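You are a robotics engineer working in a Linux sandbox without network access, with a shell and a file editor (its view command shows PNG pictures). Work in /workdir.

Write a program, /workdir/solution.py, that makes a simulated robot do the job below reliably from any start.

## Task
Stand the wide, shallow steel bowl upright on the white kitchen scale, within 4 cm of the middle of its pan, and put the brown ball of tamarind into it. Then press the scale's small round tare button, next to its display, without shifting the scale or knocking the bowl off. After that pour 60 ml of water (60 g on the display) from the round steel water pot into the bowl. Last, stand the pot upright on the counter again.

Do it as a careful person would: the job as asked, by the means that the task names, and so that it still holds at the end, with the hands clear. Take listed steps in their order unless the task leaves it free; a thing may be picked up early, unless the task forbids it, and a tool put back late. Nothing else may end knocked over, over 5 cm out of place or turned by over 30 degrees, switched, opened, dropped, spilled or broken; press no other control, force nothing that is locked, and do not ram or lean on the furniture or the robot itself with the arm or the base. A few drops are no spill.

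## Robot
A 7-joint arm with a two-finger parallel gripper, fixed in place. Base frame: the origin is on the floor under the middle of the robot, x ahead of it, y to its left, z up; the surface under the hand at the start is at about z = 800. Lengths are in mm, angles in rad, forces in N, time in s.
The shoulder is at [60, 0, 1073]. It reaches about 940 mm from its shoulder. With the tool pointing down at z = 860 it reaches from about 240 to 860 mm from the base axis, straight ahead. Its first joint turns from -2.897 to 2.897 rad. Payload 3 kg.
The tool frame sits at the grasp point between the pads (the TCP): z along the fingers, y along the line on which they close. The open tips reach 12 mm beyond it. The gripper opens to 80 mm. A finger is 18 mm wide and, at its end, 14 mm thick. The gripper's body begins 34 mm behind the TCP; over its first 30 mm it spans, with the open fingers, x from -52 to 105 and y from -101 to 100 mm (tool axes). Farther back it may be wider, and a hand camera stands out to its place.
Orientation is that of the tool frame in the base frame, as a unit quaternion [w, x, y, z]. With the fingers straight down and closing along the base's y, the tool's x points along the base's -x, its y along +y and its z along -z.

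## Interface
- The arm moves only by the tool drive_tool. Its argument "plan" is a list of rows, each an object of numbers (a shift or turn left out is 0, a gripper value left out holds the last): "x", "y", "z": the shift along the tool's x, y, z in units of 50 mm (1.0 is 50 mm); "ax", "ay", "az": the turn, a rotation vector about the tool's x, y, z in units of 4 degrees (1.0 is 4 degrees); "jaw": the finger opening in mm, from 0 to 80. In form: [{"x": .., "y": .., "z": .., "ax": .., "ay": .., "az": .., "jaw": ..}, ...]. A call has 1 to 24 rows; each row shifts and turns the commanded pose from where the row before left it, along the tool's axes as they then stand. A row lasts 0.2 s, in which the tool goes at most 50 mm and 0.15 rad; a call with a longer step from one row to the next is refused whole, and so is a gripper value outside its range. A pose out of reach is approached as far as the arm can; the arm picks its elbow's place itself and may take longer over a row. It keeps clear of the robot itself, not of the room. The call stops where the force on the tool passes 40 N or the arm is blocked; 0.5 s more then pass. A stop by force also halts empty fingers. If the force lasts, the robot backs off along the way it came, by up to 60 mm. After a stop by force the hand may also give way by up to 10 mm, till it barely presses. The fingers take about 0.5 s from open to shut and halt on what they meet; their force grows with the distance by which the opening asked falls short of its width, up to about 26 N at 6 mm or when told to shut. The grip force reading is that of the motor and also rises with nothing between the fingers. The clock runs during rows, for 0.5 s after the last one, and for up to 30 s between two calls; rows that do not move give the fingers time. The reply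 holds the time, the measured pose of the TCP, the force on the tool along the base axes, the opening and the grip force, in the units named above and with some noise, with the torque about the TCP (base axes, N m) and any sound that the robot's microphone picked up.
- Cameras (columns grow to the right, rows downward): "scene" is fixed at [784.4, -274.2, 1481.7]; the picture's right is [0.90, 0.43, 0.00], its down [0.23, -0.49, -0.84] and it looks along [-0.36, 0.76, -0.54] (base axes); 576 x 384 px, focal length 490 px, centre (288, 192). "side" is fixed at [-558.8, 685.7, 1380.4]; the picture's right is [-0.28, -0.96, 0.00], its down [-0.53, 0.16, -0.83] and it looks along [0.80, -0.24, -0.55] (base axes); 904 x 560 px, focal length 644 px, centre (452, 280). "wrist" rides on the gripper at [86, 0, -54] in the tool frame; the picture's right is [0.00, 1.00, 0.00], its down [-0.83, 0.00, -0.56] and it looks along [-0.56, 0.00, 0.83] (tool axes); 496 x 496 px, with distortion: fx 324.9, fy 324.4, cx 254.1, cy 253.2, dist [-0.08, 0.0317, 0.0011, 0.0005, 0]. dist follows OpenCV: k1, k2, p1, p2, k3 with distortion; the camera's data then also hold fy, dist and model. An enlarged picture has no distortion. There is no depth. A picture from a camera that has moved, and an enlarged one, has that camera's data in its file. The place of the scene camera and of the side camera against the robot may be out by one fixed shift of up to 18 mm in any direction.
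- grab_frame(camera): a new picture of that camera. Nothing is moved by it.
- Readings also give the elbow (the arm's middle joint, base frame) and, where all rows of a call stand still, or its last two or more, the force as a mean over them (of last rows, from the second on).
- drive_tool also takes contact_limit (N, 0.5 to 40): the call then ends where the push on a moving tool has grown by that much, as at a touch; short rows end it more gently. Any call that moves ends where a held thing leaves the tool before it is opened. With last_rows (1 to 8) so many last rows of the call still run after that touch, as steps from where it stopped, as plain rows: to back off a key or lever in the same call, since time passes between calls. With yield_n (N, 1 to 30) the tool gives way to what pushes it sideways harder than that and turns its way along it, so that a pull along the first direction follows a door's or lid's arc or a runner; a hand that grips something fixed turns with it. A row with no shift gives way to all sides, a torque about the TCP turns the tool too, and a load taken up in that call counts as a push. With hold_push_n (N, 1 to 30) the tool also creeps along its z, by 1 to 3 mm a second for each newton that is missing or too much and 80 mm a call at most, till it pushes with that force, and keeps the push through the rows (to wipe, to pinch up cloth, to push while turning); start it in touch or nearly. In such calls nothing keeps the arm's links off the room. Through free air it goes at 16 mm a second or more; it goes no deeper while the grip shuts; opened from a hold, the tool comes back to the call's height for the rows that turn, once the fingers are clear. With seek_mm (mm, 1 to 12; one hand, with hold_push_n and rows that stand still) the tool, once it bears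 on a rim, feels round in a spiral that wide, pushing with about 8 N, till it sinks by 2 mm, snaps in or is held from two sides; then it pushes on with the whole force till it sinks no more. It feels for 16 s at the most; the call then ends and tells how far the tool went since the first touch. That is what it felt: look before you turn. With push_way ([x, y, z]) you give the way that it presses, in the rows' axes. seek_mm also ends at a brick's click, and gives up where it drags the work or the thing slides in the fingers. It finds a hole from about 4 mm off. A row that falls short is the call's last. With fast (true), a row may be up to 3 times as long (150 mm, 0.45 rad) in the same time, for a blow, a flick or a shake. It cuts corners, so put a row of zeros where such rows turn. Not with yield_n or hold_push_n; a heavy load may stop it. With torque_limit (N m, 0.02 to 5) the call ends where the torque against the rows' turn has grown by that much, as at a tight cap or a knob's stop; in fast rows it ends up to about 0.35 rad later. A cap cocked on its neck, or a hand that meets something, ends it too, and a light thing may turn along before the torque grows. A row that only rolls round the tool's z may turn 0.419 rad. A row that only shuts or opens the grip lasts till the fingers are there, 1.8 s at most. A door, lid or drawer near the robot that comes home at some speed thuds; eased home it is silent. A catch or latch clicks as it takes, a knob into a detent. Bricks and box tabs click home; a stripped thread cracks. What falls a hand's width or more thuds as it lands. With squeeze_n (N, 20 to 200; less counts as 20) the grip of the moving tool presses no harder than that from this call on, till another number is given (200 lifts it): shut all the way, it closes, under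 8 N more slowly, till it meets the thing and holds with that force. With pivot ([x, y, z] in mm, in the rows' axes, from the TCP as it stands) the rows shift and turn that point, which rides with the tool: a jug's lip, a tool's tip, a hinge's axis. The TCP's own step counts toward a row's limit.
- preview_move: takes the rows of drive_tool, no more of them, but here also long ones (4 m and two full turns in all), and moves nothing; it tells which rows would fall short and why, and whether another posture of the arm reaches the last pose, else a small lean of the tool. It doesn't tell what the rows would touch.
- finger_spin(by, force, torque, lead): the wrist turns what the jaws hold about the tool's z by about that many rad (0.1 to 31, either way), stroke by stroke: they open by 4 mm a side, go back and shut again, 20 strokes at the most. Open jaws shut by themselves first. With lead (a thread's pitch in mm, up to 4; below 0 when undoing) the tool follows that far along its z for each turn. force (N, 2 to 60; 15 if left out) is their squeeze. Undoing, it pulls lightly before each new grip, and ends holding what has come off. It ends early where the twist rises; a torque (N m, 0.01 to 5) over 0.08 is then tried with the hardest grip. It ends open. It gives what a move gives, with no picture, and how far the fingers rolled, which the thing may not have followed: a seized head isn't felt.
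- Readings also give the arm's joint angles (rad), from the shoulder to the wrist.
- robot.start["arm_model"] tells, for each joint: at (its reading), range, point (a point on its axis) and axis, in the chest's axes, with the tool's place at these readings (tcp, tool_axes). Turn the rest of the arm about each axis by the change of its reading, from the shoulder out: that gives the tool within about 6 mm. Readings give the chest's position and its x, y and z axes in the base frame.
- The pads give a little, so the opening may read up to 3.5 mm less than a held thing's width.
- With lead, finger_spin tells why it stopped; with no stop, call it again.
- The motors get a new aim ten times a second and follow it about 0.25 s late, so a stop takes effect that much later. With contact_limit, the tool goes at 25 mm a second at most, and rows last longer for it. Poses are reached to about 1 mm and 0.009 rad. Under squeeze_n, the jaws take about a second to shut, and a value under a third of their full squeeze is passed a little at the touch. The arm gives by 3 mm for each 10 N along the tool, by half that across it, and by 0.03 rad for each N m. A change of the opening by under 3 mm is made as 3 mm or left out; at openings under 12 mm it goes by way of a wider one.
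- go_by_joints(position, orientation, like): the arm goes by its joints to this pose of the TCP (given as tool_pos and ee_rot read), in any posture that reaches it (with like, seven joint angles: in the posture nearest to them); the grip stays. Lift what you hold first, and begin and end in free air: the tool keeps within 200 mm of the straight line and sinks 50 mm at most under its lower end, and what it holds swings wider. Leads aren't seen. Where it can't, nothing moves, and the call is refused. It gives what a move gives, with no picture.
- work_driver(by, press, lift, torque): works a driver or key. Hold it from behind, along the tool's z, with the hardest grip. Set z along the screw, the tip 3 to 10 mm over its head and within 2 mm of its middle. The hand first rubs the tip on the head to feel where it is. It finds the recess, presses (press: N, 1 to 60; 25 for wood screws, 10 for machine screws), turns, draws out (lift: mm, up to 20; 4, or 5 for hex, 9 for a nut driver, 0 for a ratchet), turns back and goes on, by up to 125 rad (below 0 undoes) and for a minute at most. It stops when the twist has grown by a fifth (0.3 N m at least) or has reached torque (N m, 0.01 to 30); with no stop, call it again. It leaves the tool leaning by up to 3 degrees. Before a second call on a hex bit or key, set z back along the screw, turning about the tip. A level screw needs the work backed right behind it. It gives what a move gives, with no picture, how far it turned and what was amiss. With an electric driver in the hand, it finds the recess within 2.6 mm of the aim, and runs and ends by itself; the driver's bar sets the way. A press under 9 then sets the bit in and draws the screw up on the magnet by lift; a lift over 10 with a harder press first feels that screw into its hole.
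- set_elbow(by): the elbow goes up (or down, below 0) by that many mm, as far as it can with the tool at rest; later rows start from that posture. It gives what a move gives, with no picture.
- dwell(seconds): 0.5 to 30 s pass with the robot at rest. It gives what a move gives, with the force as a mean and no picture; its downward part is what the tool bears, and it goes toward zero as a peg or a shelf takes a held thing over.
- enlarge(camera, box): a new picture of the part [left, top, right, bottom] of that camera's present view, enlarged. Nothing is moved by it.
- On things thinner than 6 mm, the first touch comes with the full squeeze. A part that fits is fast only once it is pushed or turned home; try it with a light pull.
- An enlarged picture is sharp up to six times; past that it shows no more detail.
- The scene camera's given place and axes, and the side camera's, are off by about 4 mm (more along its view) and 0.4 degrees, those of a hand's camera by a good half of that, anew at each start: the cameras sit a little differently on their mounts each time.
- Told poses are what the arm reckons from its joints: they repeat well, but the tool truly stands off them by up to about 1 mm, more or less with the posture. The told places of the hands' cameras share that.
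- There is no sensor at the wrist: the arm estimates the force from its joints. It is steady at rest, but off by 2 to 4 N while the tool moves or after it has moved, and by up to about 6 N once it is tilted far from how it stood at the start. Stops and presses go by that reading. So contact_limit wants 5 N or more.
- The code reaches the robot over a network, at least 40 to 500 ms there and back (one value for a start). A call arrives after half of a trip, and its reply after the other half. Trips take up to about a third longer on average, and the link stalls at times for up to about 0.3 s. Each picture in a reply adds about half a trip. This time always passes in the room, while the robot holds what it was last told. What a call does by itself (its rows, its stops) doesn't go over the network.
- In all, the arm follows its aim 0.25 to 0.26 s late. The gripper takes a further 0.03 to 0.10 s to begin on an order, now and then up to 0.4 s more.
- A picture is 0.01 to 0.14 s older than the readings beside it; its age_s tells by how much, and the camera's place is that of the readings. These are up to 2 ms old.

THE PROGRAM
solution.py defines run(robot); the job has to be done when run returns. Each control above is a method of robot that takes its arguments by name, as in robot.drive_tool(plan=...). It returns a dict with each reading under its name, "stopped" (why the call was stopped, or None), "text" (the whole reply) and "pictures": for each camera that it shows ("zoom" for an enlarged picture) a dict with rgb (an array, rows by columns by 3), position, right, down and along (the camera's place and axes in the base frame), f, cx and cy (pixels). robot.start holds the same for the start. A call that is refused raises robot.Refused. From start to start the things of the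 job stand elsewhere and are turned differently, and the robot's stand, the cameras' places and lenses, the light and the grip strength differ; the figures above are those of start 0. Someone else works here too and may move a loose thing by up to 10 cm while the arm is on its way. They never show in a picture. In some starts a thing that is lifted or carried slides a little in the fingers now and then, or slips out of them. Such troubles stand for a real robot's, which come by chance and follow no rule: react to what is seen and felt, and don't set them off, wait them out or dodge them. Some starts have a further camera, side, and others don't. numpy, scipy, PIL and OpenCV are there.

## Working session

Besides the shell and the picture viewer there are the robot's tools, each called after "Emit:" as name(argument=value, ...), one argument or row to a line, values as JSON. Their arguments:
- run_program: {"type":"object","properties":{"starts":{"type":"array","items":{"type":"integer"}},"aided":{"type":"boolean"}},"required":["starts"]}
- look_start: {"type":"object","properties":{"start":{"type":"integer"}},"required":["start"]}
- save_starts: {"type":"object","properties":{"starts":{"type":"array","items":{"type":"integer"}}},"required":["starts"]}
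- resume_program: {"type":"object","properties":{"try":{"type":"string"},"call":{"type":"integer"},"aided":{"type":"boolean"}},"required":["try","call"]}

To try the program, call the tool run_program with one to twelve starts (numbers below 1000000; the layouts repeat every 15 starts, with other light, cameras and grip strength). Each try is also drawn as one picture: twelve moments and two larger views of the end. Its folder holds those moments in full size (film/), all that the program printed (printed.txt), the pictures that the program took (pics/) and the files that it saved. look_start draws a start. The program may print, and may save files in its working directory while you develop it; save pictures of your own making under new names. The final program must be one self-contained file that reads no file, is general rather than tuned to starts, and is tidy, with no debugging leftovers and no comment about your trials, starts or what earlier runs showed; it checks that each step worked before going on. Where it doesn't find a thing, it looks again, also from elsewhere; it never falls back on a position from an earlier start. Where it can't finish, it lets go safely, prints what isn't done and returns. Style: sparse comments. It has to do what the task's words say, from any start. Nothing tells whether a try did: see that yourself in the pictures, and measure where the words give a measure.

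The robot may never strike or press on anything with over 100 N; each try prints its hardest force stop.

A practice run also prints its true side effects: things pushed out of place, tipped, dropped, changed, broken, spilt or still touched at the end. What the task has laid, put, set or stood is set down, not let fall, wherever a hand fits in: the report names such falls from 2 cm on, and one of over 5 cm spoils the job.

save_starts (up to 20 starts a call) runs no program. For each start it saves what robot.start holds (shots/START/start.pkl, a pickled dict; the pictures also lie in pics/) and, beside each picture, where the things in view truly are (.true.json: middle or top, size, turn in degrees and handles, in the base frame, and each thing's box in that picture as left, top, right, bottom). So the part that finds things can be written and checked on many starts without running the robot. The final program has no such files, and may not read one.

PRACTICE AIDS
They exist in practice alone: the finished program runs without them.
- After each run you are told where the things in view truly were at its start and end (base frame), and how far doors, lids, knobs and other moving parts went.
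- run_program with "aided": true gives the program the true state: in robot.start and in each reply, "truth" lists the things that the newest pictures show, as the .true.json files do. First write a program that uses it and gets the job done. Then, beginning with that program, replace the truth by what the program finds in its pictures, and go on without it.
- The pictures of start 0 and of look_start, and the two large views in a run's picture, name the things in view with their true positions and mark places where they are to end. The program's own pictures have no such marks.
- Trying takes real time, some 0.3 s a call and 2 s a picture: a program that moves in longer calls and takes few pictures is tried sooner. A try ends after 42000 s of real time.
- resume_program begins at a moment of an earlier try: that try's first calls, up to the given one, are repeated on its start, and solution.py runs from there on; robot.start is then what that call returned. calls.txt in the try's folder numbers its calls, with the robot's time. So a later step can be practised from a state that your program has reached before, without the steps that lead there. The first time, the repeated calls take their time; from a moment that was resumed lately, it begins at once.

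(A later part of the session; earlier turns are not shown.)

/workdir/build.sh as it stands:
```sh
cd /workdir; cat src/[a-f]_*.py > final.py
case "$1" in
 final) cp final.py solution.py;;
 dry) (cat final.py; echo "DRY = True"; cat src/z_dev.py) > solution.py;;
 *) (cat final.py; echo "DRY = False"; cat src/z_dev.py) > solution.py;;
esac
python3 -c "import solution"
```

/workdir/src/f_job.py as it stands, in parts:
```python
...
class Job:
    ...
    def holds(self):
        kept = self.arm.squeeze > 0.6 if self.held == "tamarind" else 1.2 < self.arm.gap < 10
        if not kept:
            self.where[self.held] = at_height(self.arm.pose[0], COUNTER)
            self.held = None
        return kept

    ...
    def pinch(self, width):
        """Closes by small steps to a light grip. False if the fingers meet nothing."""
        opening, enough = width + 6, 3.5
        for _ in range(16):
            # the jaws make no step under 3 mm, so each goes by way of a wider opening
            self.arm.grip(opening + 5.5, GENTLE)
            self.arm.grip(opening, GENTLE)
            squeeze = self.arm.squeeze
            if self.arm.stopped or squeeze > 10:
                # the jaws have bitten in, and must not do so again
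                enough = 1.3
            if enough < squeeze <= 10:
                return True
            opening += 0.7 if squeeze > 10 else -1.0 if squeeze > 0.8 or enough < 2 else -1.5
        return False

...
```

```bash
cd /workdir; cat src/b_geom.py src/c_vis.py src/e_eyes.py
```

```text
class Failed(Exception):
    pass


# Geometry

def unit(v):
    return np.asarray(v, float) / np.linalg.norm(v)


def heading(angle):
    return np.array([np.cos(angle), np.sin(angle), 0.0])


def bearing(v):
    return np.arctan2(v[1], v[0])


def flat(v):
    return np.array([v[0], v[1], 0.0])


def apart(a, b):
    return np.hypot(a[0] - b[0], a[1] - b[1])


def at_height(p, z):
    return np.array([p[0], p[1], z])


def rot(vector):
    return cv2.Rodrigues(np.asarray(vector, float))[0]


def rotvec(matrix):
    return Rotation.from_matrix(matrix).as_rotvec()


def tool_axes(z, y):
    z = unit(z)
    y = unit(y - z * (y @ z))
    return np.column_stack([np.cross(y, z), y, z])


def leaning(toward, angle):
    """The downward direction, swung by an angle toward a level direction."""
    return toward * np.sin(angle) - UP * np.cos(angle)


# Vision

def project(pic, points):
    rays = np.asarray(points, float) - pic["position"]
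    depth = np.maximum(rays @ pic["along"], 1e-3)
    x, y = np.clip(rays @ pic["right"] / depth, -2, 2), np.clip(rays @ pic["down"] / depth, -2, 2)
    if pic.get("dist") is not None:
        k1, k2, p1, p2, k3 = pic["dist"]
        r2 = x * x + y * y
        gain = 1 + r2 * (k1 + r2 * (k2 + r2 * k3))
        x, y = (x * gain + 2 * p1 * x * y + p2 * (r2 + 2 * x * x),
                y * gain + p1 * (r2 + 2 * y * y) + 2 * p2 * x * y)
    return np.stack([pic["cx"] + pic["f"] * x, pic["cy"] + pic.get("fy", pic["f"]) * y], -1)


def disc(radius):
    return cv2.getStructuringElement(cv2.MORPH_ELLIPSE, (2 * radius + 1, 2 * radius + 1))


def blur(image, sigma):
    return cv2.GaussianBlur(image, (0, 0), sigma)


def top_view(pic, centre, half, res, yaw=0.0):
    """The level plane through centre as seen from above: colours, places, and what the picture covers."""
    nx, ny = (int(h / res) for h in np.broadcast_to(half, 2))
    x, y = np.meshgrid(np.arange(-nx, nx + 1) * res, np.arange(ny, -ny - 1, -1) * res)
    places = centre + x[..., None] * heading(yaw) + y[..., None] * heading(yaw + np.pi / 2)
    uv = (project(pic, places) - 0.5).astype(np.float32)
    rgb = pic["rgb"].astype(np.float32)
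    pixels = res * pic["f"] / np.linalg.norm(centre - pic["position"])
    if pixels > 1.5:
        rgb = blur(rgb, 0.4 * pixels)
    view = cv2.remap(rgb, uv[..., 0], uv[..., 1], cv2.INTER_LINEAR, borderMode=cv2.BORDER_REPLICATE)
    inside = (uv > 1).all(-1) & (uv < np.array(rgb.shape[1::-1]) - 2).all(-1)
    return view, places, inside


def slopes(view, inside):
    """Brightness gradient as complex numbers, softly capped at length one."""
    grey = np.log(blur(view.mean(2), 0.7) + 25)
    slope = (cv2.Sobel(grey, -1, 1, 0) - 1j * cv2.Sobel(grey, -1, 0, 1)) / 8
    return inside * slope / np.hypot(np.abs(slope), 0.05)


def correlate(field, kernel):
    def part(a, b):
        return cv2.filter2D(a.astype(np.float32), -1, b.astype(np.float32), borderType=cv2.BORDER_CONSTANT)
    return part(field.real, kernel.real) + part(field.imag, kernel.imag)


def offsets(half, res):
    steps = np.arange(-int(half / res), int(half / res) + 1) * res
    return steps - 1j * steps[:, None]


def rim_map(pic, centre, half, res, radius):
    """How well a level circle fits at each place around centre."""
    view, places, inside = top_view(pic, centre, half, res)
    grid = offsets(radius + 3 * res, res)
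    ring = np.exp(-0.5 * ((np.abs(grid) - radius) / (0.7 * res)) ** 2)
    return correlate(slopes(view, inside) ** 2, ring * np.exp(2j * np.angle(grid)) / ring.sum()), places


def scale_outline():
    """Edge points of the scale in its own plane, with arrows to their bright side: (body, controls)."""
    def rounded(centre, width, length, radius):
        turn = np.exp(1j * np.linspace(0, 2 * np.pi, 8 * int(radius), endpoint=False))
        corner = np.sign(turn.real) * (width / 2 - radius) + 1j * np.sign(turn.imag) * (length / 2 - radius)
        xs, ys = np.arange(radius - width / 2, width / 2 - radius), np.arange(radius - length / 2, length / 2 - radius)
        parts = [(corner + radius * turn, turn)]
        for side in (1, -1):
            parts += [(xs + side * 0.5j * length, side * 1j + 0 * xs), (side * width / 2 + 1j * ys, side + 0j * ys)]
        points, normals = map(np.concatenate, zip(*parts))
        return points + complex(*centre), normals

    points, normals = rounded((0, 0), *SCALE_SIZE[:2], 20)
    controls = zip(rounded(DISPLAY, 60, 24, 1), rounded(BUTTON, 17, 17, 8.5))
    return (points, -normals), tuple(np.concatenate(c) for c in controls)


def scale_maps(pic, centre, half, res, yaws):
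    """How well the scale's outline and its controls fit at each place and yaw."""
    view, places, inside = top_view(pic, centre, half, res)
    field = slopes(view, inside)
    eye = pic["position"] - centre
    drop = complex(*eye[:2]) * 15 / (eye[2] + 15)
    reach = int((150 + abs(drop)) / res)
    maps = []
    for yaw in yaws:
        kernel = np.zeros((2 * reach + 1, 2 * reach + 1), complex)
        for (points, normals), weight, sides in zip(scale_outline(), (0.7, 0.3), (True, False)):
            points, normals = points * np.exp(1j * yaw), normals * np.exp(1j * yaw)
            if sides:
                # the side walls that face the camera are as white as the top
                facing = ((complex(*eye[:2]) - points) * normals.conj()).real < 0
                points = points + facing * (drop - points * 15 / (eye[2] + 15))
            rows, cols = (np.rint(reach + v / res).astype(int) for v in (-points.imag, points.real))
            np.add.at(kernel, (rows, cols), normals * weight / len(points))
        maps.append(correlate(field, kernel))
    return np.array(maps), places


def peak(scores, places):
    """The best score and its place, between the cells where need be."""
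    row, col = np.unravel_index(scores[1:-1, 1:-1].argmax(), np.subtract(scores.shape, 2))
    patch = scores[row:row + 3, col:col + 3]
    weights = np.maximum(patch - 0.7 * patch.max(), 0) + 1e-9
    return float(patch[1, 1]), np.tensordot(weights / weights.sum(), places[row:row + 3, col:col + 3])


def fit_rim(pic, guess, radius, slack):
    """Score and centre of the rim that lies within slack of the guess."""
    scores, places = rim_map(pic, guess, slack + radius + 10, 1.5, radius)
    return peak(np.where(np.linalg.norm(places - guess, axis=2) < slack, scores, 0), places)


def fit_scale(pic, guess, slack, yaws):
    """Score, top centre and yaw of the scale that lies within slack of the guess."""
    centre = guess
    for res, reach, turns in ((5.0, slack, None), (2.0, 10, np.arange(-5, 6) * DEG)):
        if turns is not None:
            ends = (0, np.pi) if np.ptp(yaws) > np.pi else (0,)
            yaws = np.concatenate([yaw + end + turns for end in ends])
        maps, places = scale_maps(pic, centre, reach + 160, res, yaws)
        maps *= np.linalg.norm(places - centre, axis=2) < reach
        best = maps.max((1, 2)).argmax()
        (score, centre), yaw = peak(maps[best], places), yaws[best]
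    return score, centre, yaw


def redness(view):
    return (view[..., 0] - view[..., 1]) / (view.sum(2) + 30)


def find_lumps(pic, centre, half, res):
    """Red-brown lumps of the tamarind's size that lie free: (score, centre, outline), best first."""
    view, places, inside = top_view(pic, centre, half, res)
    view = blur(view, 1.5 / res)
    red = redness(view)
    dark = inside & (view.mean(2) <= np.percentile(view.mean(2)[inside], 40)) if inside.any() else ~inside
    red -= np.median(red[dark])
    mask = cv2.morphologyEx(((red > 0.055) & inside).astype(np.uint8), cv2.MORPH_OPEN, disc(int(4 / res)))
    lumps = []
    for contour in cv2.findContours(mask, cv2.RETR_EXTERNAL, cv2.CHAIN_APPROX_NONE)[0]:
        hull = cv2.convexHull(contour)
        area = cv2.contourArea(hull) * res ** 2
        if not 700 < area < 3600 or max(cv2.minAreaRect(hull)[1]) * res > 85:
            continue
        body = cv2.fillConvexPoly(np.zeros_like(mask), hull, 1)
        around = cv2.dilate(body, disc(int(16 / res))) > cv2.dilate(body, disc(int(6 / res)))
        contrast = red[body > 0].mean() - np.percentile(red[around], 85)
        if contrast > 0.03 and inside[around].mean() > 0.8:
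            middle = places[body > 0].mean(0)
            outline = places[hull[:, 0, 1], hull[:, 0, 0]] - middle
            lumps.append((min(contrast, 0.1) * np.exp(-np.log(area / 1600) ** 2), middle, outline))
    return sorted(lumps, key=lambda lump: -lump[0])


def glyph(char, size):
    bits = np.unpackbits(np.frombuffer(bytes.fromhex(FONT[char].ljust(108, "0")), np.uint8))
    return blur(cv2.resize(bits.reshape(27, 16).astype(np.float32), None, fx=2 * size, fy=2 * size), 0.8)


def read_display(pic, middle, yaw):
    """Grams shown, how well the figures fit (0 to 1), and how far right of the middle the text stands."""
    res = 0.375
    grey = blur(top_view(pic, middle, (50, 30), res, yaw)[0].mean(2), 0.8)
    dark = cv2.morphologyEx(grey, cv2.MORPH_BLACKHAT, disc(8))
    ink = np.clip(dark / np.maximum(cv2.dilate(dark, disc(6)), 10), 0, 1).astype(np.float32)
    options = []
    for count, size in ((1, 1.0), (2, 1.0), (3, 0.94), (4, 0.77)):
        shapes = {char: glyph(char, size) for char in FONT}
        gain = {char: 2 * cv2.matchTemplate(ink, shape, cv2.TM_CCORR) - (shape ** 2).sum()
                for char, shape in shapes.items()}
        digits = np.stack([gain[char] for char in "0123456789"])
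        digits = np.maximum.reduce([np.roll(digits, k, 2) for k in (-1, 0, 1)])
        backs = [round((18.2 + 12 * k) * size / res) for k in reversed(range(count))]
        total = gain["g"] + sum(np.roll(digits.max(0), back, 1) for back in backs)
        total[:, :backs[0]] = -np.inf
        v, u = np.unravel_index(total.argmax(), total.shape)
        text = "".join(str(digits[:, v, u - back].argmax()) for back in backs)
        h, w = shapes["g"].shape
        fits = [cv2.matchTemplate(ink[v:v + h, max(0, u - back - 1):u - back + w + 1], shapes[char],
                                  cv2.TM_CCOEFF_NORMED).max() for char, back in zip(text + "g", backs + [0])]
        fit = min(*fits[:-1], fits[-1] + 0.2)
        shift = (u + (w - backs[0] - ink.shape[1]) / 2) * res
        options.append((total[v, u] / size, int(text), float(fit), shift))
    return max(options)[1:]


class Eyes:
    def __init__(self, robot, arm):
        self.robot, self.arm = robot, arm
        self.first, self.first_pose = robot.start["pictures"], arm.pose
        self.fixed = [camera for camera in ("scene", "side") if camera in self.first]
        self.shifts = {}

    def corrected(self, camera, pic):
        return {**pic, "position": np.array(pic["position"]) + self.shifts.get(camera, 0)}

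    def grab(self, camera="wrist"):
        return self.corrected(camera, self.robot.grab_frame(camera=camera)["pictures"][camera])

    def enlarge(self, camera, centre, half):
        pic = self.corrected(camera, self.first[camera])
        if camera == "wrist":
            (p0, r0), (p1, r1) = self.first_pose, self.arm.pose
            pic.update({axis: r1 @ r0.T @ pic[axis] for axis in ("right", "down", "along")},
                       position=p1 + r1 @ r0.T @ (pic["position"] - p0))
        middle, size = project(pic, centre), pic["rgb"].shape[1::-1]
        if (middle < 10).any() or (middle > np.subtract(size, 10)).any():
            return None
        pixels = half * pic["f"] / ((centre - pic["position"]) @ pic["along"])
        box = np.clip([middle - pixels, middle + pixels], 0, size).ravel()
        return self.corrected(camera, self.robot.enlarge(camera=camera, box=[int(v) for v in box])["pictures"]["zoom"])

    def calibrate(self, scale, yaw):
        """Shifts the fixed cameras so that they agree with the wrist camera on where the scale is."""
        for camera in self.fixed:
            if camera not in self.shifts:
                score, seen, _ = fit_scale(self.grab(camera), scale, 55, [yaw])
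                if score > 0.45:
                    self.shifts[camera] = scale - seen

    def grams(self, display, yaw, sure):
        """What the display shows, or None where the figures fit worse than sure in all cameras."""
        best = None
        for camera in ["wrist", *self.shifts]:
            pic = self.enlarge(camera, display, 60)
            if pic is not None:
                grams, fit, shift = read_display(pic, display, yaw)
                # the fixed cameras may have a figure hidden, which sets the rest of the text off centre
                if fit > sure and (abs(shift) < 4.5 or camera == "wrist"):
                    best, sure = grams, fit
                    if fit > 0.75:
                        break
        return best


def doubt(pic, place):
    """How far off a place may be as a picture shows it."""
    if pic.get("dist") is not None:
        return 8.0
    return 22 / unit(pic["position"] - place)[2]


def within_reach(places):
    return np.abs(np.hypot(*np.moveaxis(places - SHOULDER, -1, 0)[:2]) - 570) < 350


def likely_places(name, pics, count=3):
    """Places on the counter where the pictures together suggest the thing, best first."""
    middle, half = at_height(SHOULDER + [300, 0, 0], COUNTER), (640, 930)
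    if name == "tamarind":
        lumps = [(score / doubt(pic, place), place) for pic in pics
                 for score, place, _ in find_lumps(pic, middle + UP * 15, half, 2.5) if within_reach(place)]
        found = []
        for _, place in sorted(lumps, key=lambda lump: -lump[0]):
            if all(apart(place, other) > 70 for other in found):
                found.append(at_height(place, COUNTER))
        return found[:count]
    total = 0
    for pic in pics:
        if name == "scale":
            res = 6.0
            maps, places = scale_maps(pic, middle + UP * SCALE_SIZE[2], half, res, np.arange(0, 360, 8) * DEG)
            scores = maps.max(0)
        else:
            res = 2.5
            scores, places = rim_map(pic, middle + UP * RIMS[name][1], half, res, RIMS[name][0])
        slack = min(doubt(pic, middle), 45)
        scores = np.maximum(scores - 0.35, 0) * (2 if slack < 10 else 1)
        total = total + cv2.dilate(scores, disc(int(slack / res))) + 0.1 * scores
    total *= within_reach(places)
    found = []
    while len(found) < count and total.max() > 0.1:
        found.append(at_height(places.reshape(-1, 3)[total.argmax()], COUNTER))
        total *= np.hypot(*np.moveaxis(places - found[-1], -1, 0)[:2]) > 70
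    return found
```

```bash
cd /workdir; cat src/z_dev.py; cat pinchlog.py pl.py; ls; ls runs 2>/dev/null | tail -20
```

```text
# ---- development hooks ----
import pickle as _pk, time as _time
np.set_printoptions(precision=1, suppress=True, linewidth=200)
_T = {}; _N = [0]; _NAMES = {"bowl": "steel small bowl", "pot": "steel water pot", "tamarind": "tamarind pulp", "scale": "kitchen scale"}
_now = [0]; _last = [None]
def LOG(*a): print(f"{_now[0]:6.1f}", *a, file=open("log.txt", "a"))
def _r(v): return np.round(np.asarray(v, float), 2).tolist() if v is not None else None
class _Spy:
    def __init__(s, r): s._r = r; s.start = r.start; s.Refused = r.Refused; s._see(r.start, "start"); s.calls = 0
    def _see(s, rep, name):
        for t in rep.get("truth", []): _T[t["name"]] = t
        _now[0] = rep.get("time", _now[0])
        for cam, pic in rep.get("pictures", {}).items():
            _N[0] += 1; _last[0] = f"p{_N[0]:03d}_{cam}"
            _pk.dump({**pic, "truth": dict(_T)}, open(_last[0] + ".pkl", "wb"))
    def __getattr__(s, name):
        def call(**kw):
            s.calls += 1
            try: rep = getattr(s._r, name)(**kw)
            except s.Refused as e: LOG("REFUSED", name, e); raise
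            s._see(rep, name)
            if name in ("drive_tool", "go_by_joints"):
                heard = [l for l in rep["text"].split("\n") if "heard" in l]
                LOG(f"  #{s.calls}", name[:5], len(kw.get("plan", [])), np.array(rep["tool_pos"]), "gap", rep["finger_gap"], rep["finger_force"], *([f"ask {kw['plan'][0]['jaw']:.1f}"] if "squeeze_n" in kw else []), "F", rep["ft_force"], "q", np.array(rep["joint angles"]), ("STOP " + rep["stopped"]) if rep["stopped"] else "", *heard)
            return rep
        return call
def _wrap(owner, name, show):
    f = owner[name] if isinstance(owner, dict) else getattr(owner, name)
    def g(*a, **k):
        out = f(*a, **k); show(out, *a); return out
    owner.__setitem__(name, g) if isinstance(owner, dict) else setattr(owner, name, g)
def _err(name, p):
    t = _T.get(_NAMES[name]); return "" if t is None or p is None else f"err {(np.array(p) - t['centre'])[:2]}"
_wrap(globals(), "fit_rim", lambda o, pic, g, r, sl: LOG("    rim", _last[0], r, round(o[0], 2), o[1]))
_wrap(globals(), "fit_scale", lambda o, *a: LOG("    fit_scale", _last[0], round(o[0], 2), o[1], round(o[2] / DEG, 1)))
_wrap(globals(), "read_display", lambda o, *a: LOG("    read", _last[0], _r(o)))
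_wrap(globals(), "likely_places", lambda o, n, *a: LOG("likely", n, [p[:2] for p in o], _err(n, o[0]) if o else ""))
_wrap(Job, "spot", lambda o, s, n, *a: LOG("spot", n, _last[0], o, s.where.get(n), _err(n, s.where.get(n))))
_wrap(Job, "next_step", lambda o, s: LOG("NEXT", o))
_wrap(Job, "stay", lambda o, s, *n: LOG("stay", n, o))
_wrap(Job, "pinch", lambda o, s, w: LOG("pinch", round(w, 1), o))
_wrap(Job, "shows_tamarind", lambda o, *a: LOG("shows_tamarind", o))
_wrap(Job, "tip", lambda o, s, *l: LOG("tip", _r([x[0] for x in l])))
_wrap(Job, "water", lambda o, *a: LOG("GRAMS", round(o, 1)))
def _inhand(job):
    t = _T.get(_NAMES.get(job.held))
    if t: LOG("inhand", job.held, job.arm.pose[1].T @ (np.array(t["centre"]) - job.arm.pose[0]), {k: v for k, v in t.items() if k not in ("name", "box", "size")})
_wrap(Job, "stay", lambda o, s, *n: _inhand(s))
_wrap(Job, "weigh", lambda o, s, *a: _inhand(s))
if DRY:
    def _pour(self):
        self.top = 45
        for t in (20, 35, 45, 52):
            self.tip((t, 6)); self.eyes.grams(self.on_scale(DISPLAY), self.yaw, 0.75)
        self.eyes.grab(); _inhand(self)
    Job.pour = _pour
    _ns = Job.next_step
    Job.next_step = lambda s: None if s.top is not None else _ns(s)
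_run = run
def run(robot):
    try: _run(_Spy(robot))
    except Exception:
        import traceback; LOG(traceback.format_exc()); raise
import sys,re,glob
for pat in sys.argv[1:]:
  for d in sorted(glob.glob(f'/workdir/runs/{pat}')):
    on=False; out=[]; full=''; t0=0
    for l in open(d+'/log.txt'):
        m=re.search(r'drive (\d+) \[.*?\] gap (\S+) (\S+)',l)
        if m and not full and float(m.group(2))<10 and float(m.group(3))>10: full=m.group(3)
        if 'NEXT' in l: on=l.split()[-1]=='1'; out+=['\n   ']*on
        t=float(l.split()[0]) if re.match(r'\s*\d+\.\d ',l) else t0
        if on and m and float(m.group(2))<60:
            a=re.search(r'ask (\S+)',l)
            out.append(('' if m.group(1)=='1' else 'm')+(f'{a.group(1)}>' if a else '')+f"{m.group(2)}:{m.group(3)}"+('!' if 'left' in l else '')+(f'({t-t0:.1f}s)' if m.group(1)=='1' and t-t0>1.6 else ''))
        if on and 'pinch' in l: out.append('['+' '.join(x[:4] for x in l.split()[2:])+']')
        t0=t
    print(d.split('/')[-1],'full',full,' '.join(out))
import sys,re,glob
for run in sys.argv[1:]:
  for d in sorted(glob.glob(f'/workdir/runs/{run}')):
    out=[]; on=False
    for l in open(d+'/log.txt'):
        if ' tip ' in l: on=True; t=eval(l.split('tip')[1]); out.append(f'|{max(t):.1f}' if len(t)>1 or 1 else '')
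        elif on and ' read ' in l:
            v=eval(l[l.index('['):]); out.append(f'{v[0]:.0f}' + ('' if v[1]>0.75 and v[2]<4.5 else f'({v[1]:.2f},{v[2]:.0f},{l.split()[2][1:4]})'))
        elif on and 'NEXT' in l: out.append('NEXT'+l.split()[-1])
    s=' '.join(out); s=re.sub(r'(\|\d+\.\d 0 )+(\|\d+\.\d 0 )',r'..\2',s)
    print(d.split('/')[-1],s)
build.sh
exp_pinch.py
exp_pour.py
exp_pour2.py
exp_pour3.py
exp_wait.py
final.py
font.txt
glyphs.pkl
glyphs.py
grid.py
layouts.py
lib0.py
lib1.py
mk.sh
mkfont.py
mont.py
ocr2.py
ocr_part.py
ocrtest.py
ortho.py
pics
pinchlog.py
pl.py
plans.py
pourbase.py
pourlib.py
prof.py
pv.py
rect.py
room.py
runs
shots
solution.py
src
src_old1
start0
summ.py
t.py
v
vis.py
021_start6
022_start2
023_start11
023_start12
023_start13
023_start14
023_start3
023_start8
024_start102
024_start103
024_start104
024_start105
024_start106
024_start107
024_start108
024_start6
025_start104
025_start105
025_start2
025_start6
```

```bash
cd /workdir; python3 pinchlog.py '025_*' '023_*' '018_*' | cut -c1-900
```

```text
025_start104 full 23.4 
    54.5>54.8:0.1 49.0>48.8:0.1 53.0>52.9:0.1 47.5>47.7:0.1 51.5>51.8:0.1 46.0>45.9:0.4 50.0>50.0:0.1 44.5>44.8:0.1 48.5>48.8:0.1 43.0>42.9:0.0 47.0>47.0:0.2 41.5>38.5:16.0! 47.7>47.7:0.0 42.2>42.5:0.0 46.7>46.6:0.1 41.2>41.8:0.3(5.6s) 45.7>45.9:0.0 40.2>37.7:17.0! 46.4>46.2:0.0 40.9>40.7:0.5 45.4>45.5:0.1 39.9>40.0:1.2 44.4>44.0:0.0 38.9>38.9:7.8 [43.0 True] m36.6:17.5! m36.3:17.4 m36.3:17.3 m36.3:16.9 43.4>43.3:0.1 m43.3:0.1 m43.3:0.0
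025_start105 full 34.7 
    55.2>55.1:0.0 49.7>50.0:0.0 53.7>54.0:0.1 48.2>48.1:0.1 52.2>52.0:0.0 46.7>47.0:0.0 50.7>50.9:0.2 45.2>45.0:0.0 49.2>49.0:0.1 43.7>43.9:0.2 47.7>48.1:0.0 42.2>42.1:0.0 46.2>46.3:0.0 40.7>41.0:3.0 45.2>45.0:0.0 39.7>40.9:3.1 44.2>43.7:0.0 38.7>40.3:5.0 [43.7 True] m40.3:5.3 m40.3:4.9 m40.3:5.4 44.8>45.4:0.0 m45.4:0.1 m45.4:0.2
025_start2 full 31.9 
    55.5>55.4:0.1 50.0>50.4:0.1 54.0>54.3:0.0 48.5>48.4:0.0 52.5>52.4:0.0 47.0>47.3:0.2 51.0>51.5:0.0 45.5>45.3:0.0 49.5>49.5:0.0 44.0>44.4:0.1 48.0>48.4:0.1 42.5>42.9:0.8 46.5>46.6:0.0 41.0>41.8:2.7 45.5>45.8:0.0 40.0>41.1:4.7 [44.0 True] m41.1:4.8 m41.1:5.3 m41.1:4.9 45.6>45.1:0.0 m45.1:0.1 m45.1:0.0
025_start6 full 35.4 
    56.8>57.0:0.0 51.3>51.1:0.0 55.3>54.9:0.1 49.8>49.9:0.0 53.8>53.9:0.1 48.3>48.0:0.0 52.3>52.1:0.1 46.8>47.1:0.0 50.8>51.1:0.1 45.3>45.0:0.1 49.3>49.0:0.1 43.8>44.0:0.0 47.8>48.0:0.1 42.3>42.5:2.0 46.8>46.5:0.2 41.3>41.2:1.0! 45.8>45.3:0.2 40.3>39.4:5.2 [45.3 True] m39.4:5.2 m39.4:4.9 m39.4:4.3 m39.4:4.5 43.9>44.3:0.0 m44.3:0.1 m44.3:0.1
023_start11 full 28.6 
    56.0>56.1:0.1 50.5>51.1:0.1 54.5>54.9:0.2 49.0>49.0:0.1 53.0>53.0:0.0 47.5>48.0:0.0 51.5>52.1:0.0 46.0>45.9:0.1 50.0>49.9:0.1 44.5>45.0:0.0 48.5>49.0:0.0 43.0>43.1:0.2 47.0>47.1:0.0 41.5>41.9:1.9 45.5>45.9:0.0 40.0>41.2:3.3 44.0>44.0:0.1 38.5>39.7:5.0 [44.5 True] m39.4:4.0 m39.4:4.1 m39.4:4.5 m39.4:3.8 44.2>44.6:0.1 m44.6:0.0 m44.6:0.0
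023_start12 full 38.3 
    56.2>55.9:0.0 50.7>50.9:0.0 54.7>55.0:0.0 49.2>49.0:0.2 53.2>52.9:0.1 47.7>47.9:0.6 51.7>51.8:0.1 46.2>47.0:0.1 50.2>49.9:0.2 44.7>44.9:0.1 48.7>49.0:0.0 43.2>43.0:0.1 47.2>46.9:0.1 41.7>40.7:5.7 [44.7 True] m40.7:5.6 m40.7:5.2 m40.7:5.5 45.2>44.8:0.0 m44.8:0.1 m44.8:0.0
023_start13 full 37.8 
    56.1>55.7:0.1 50.6>50.7:0.1 54.6>54.7:0.0(1.6s) 49.1>48.6:0.0 53.1>52.6:0.1 47.6>47.7:0.1 51.6>51.7:0.1 46.1>45.8:0.0 50.1>49.8:0.1 44.6>44.6:0.0 48.6>48.6:0.0 43.1>43.1:1.2 47.1>47.1:0.3 41.6>41.6:5.3! [44.6 True] m41.6:5.4 m41.6:5.8 m41.6:5.5 m41.6:5.4 46.1>45.6:0.2 m45.6:0.0 m45.6:0.2
023_start14 full 41.1 
    54.5>54.9:0.2 49.0>49.9:0.1 53.0>53.0:0.1 47.5>48.0:0.1 51.5>52.1:0.1 46.0>47.1:0.2 50.0>49.9:0.1 44.5>45.0:0.1 48.5>48.0:0.1 43.0>43.1:0.2 47.0>47.1:0.0 41.5>40.9:4.2 45.5>45.9:0.0 40.0>40.0:5.5! [43.0 True] m40.0:5.3 m40.0:5.9 m40.0:5.2 44.5>45.0:0.0 m45.0:0.0 m45.0:0.2
023_start3 full 41.4 
    54.7>55.0:0.1 49.2>50.0:0.0 53.2>53.0:0.1 47.7>48.0:0.0 51.7>52.0:0.1 46.2>47.0:0.0 50.2>50.0:0.1 44.7>45.0:0.2 48.7>49.0:0.1 43.2>44.0:0.1 47.2>47.0:0.2 41.7>42.0:0.0 45.7>46.0:0.0 40.2>40.3:1.4 44.2>44.3:0.2 38.7>37.0:32.7!(2.0s) [43.2 True] m37.0:32.1 m37.0:32.1 m37.0:32.1 m37.0:32.5 41.5>42.0:0.0 m42.0:0.1 m42.0:0.1
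023_start8 full 34.2 
    53.2>53.4:0.0 47.7>47.4:0.0 51.7>51.4:0.0 46.2>46.4:0.0 50.2>50.4:0.1 44.7>44.4:0.0 48.7>48.4:0.1 43.2>43.4:0.1 47.2>47.4:0.0 41.7>41.6:1.2 45.7>45.6:0.1 40.2>40.2:4.9 [41.7 True] m40.2:4.5! m40.2:4.8 m40.2:4.4 40.2:4.9 m40.2:5.1 44.7>45.2:0.1 m45.2:0.1 m45.2:0.0
018_start4 full 27.2 
    53.5:0.0 56.7:0.1 51.7:0.1 54.6:0.1 48.7:0.2 51.7:0.1 46.6:0.6 49.8:0.1 44.7:1.1(1.7s) 47.7:0.0 43.0:3.7 46.2:0.1 42.6:5.8 [47.4 44.1] m42.6:6.1 m42.6:6.2 m42.6:5.9 46.6:0.0 m46.6:0.0 m46.6:0.0
018_start5 full 27.7 
    54.8:0.1 58.0:0.0 52.8:0.1 56.0:0.2 51.0:0.1 53.9:0.0 48.1:0.3 51.0:0.1 47.0:2.5 50.2:0.0 46.1:5.9 [49.0 47.3] m46.1:6.1 m45.8:4.8 m45.8:5.2 m45.5:3.6 49.3:0.1 m49.3:0.0 m49.3:0.1
018_start6 full 36.0 
    51.1:0.0 53.9:0.1 48.0:0.1 51.1:0.1 45.9:0.0 49.0:0.1 44.0:0.0 47.1:0.1 40.9:2.8! 44.6:0.0 40.6:0.0(1.9s) 43.4:0.0 38.4:12.9 [44.5 43.8] m35.6:25.3! m35.6:25.4 m35.6:25.8 m35.6:25.4 m35.6:25.5 46.5:0.0 m46.5:0.1 m46.5:0.0
018_start7 full 29.4 
    50.0:0.1 52.8:0.1 48.0:0.0 51.2:0.0 46.0:0.1 48.8:0.1 44.0:0.1 47.2:0.1 42.0:2.9 44.8:0.1 41.6:4.6 44.4:0.0 41.2:5.4 [44.1 41.7] m41.2:5.1 m41.2:5.9 m41.2:4.8 m41.2:5.1 44.4:0.7 m44.0:0.0 m44.0:0.0
018_start8 full 34.2 
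    48.0:0.0 51.0:0.1 46.0:0.1 49.0:0.0 43.2:1.3 46.2:0.0 42.0:3.0 45.2:0.1 41.6:4.9 [41.7 42.2] m41.6:4.8 m41.6:4.8 41.6:4.8 m41.6:4.7 44.4:0.0 m44.4:0.0 m44.4:0.1
018_start9 full 40.4 
    49.5:0.0 52.6:0.1 46.6:0.1 49.5:0.0 44.7:0.0 47.5:0.0 42.7:0.0 45.5:0.1 41.1:2.7 44.2:0.2 40.5:4.6 43.6:0.0 40.3:6.3 [43.1 41.1] m40.3:6.7 m39.8:5.5 39.8:5.2 m39.8:5.2 43.8:0.1 m43.8:0.0 m43.8:0.1
```

```bash
cd /workdir; python3 - <<'E'
s=open('src/f_job.py').read()
s=s.replace("opening, enough = width + 6, 3.5","opening, enough = width + 6, 2.5").replace("enough = 1.3","enough = 0.9")
s=s.replace("self.arm.squeeze > 0.6 if","self.arm.squeeze > 0.5 if")
open('src/f_job.py','w').write(s)
E
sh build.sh
```

```text
(no output)
```

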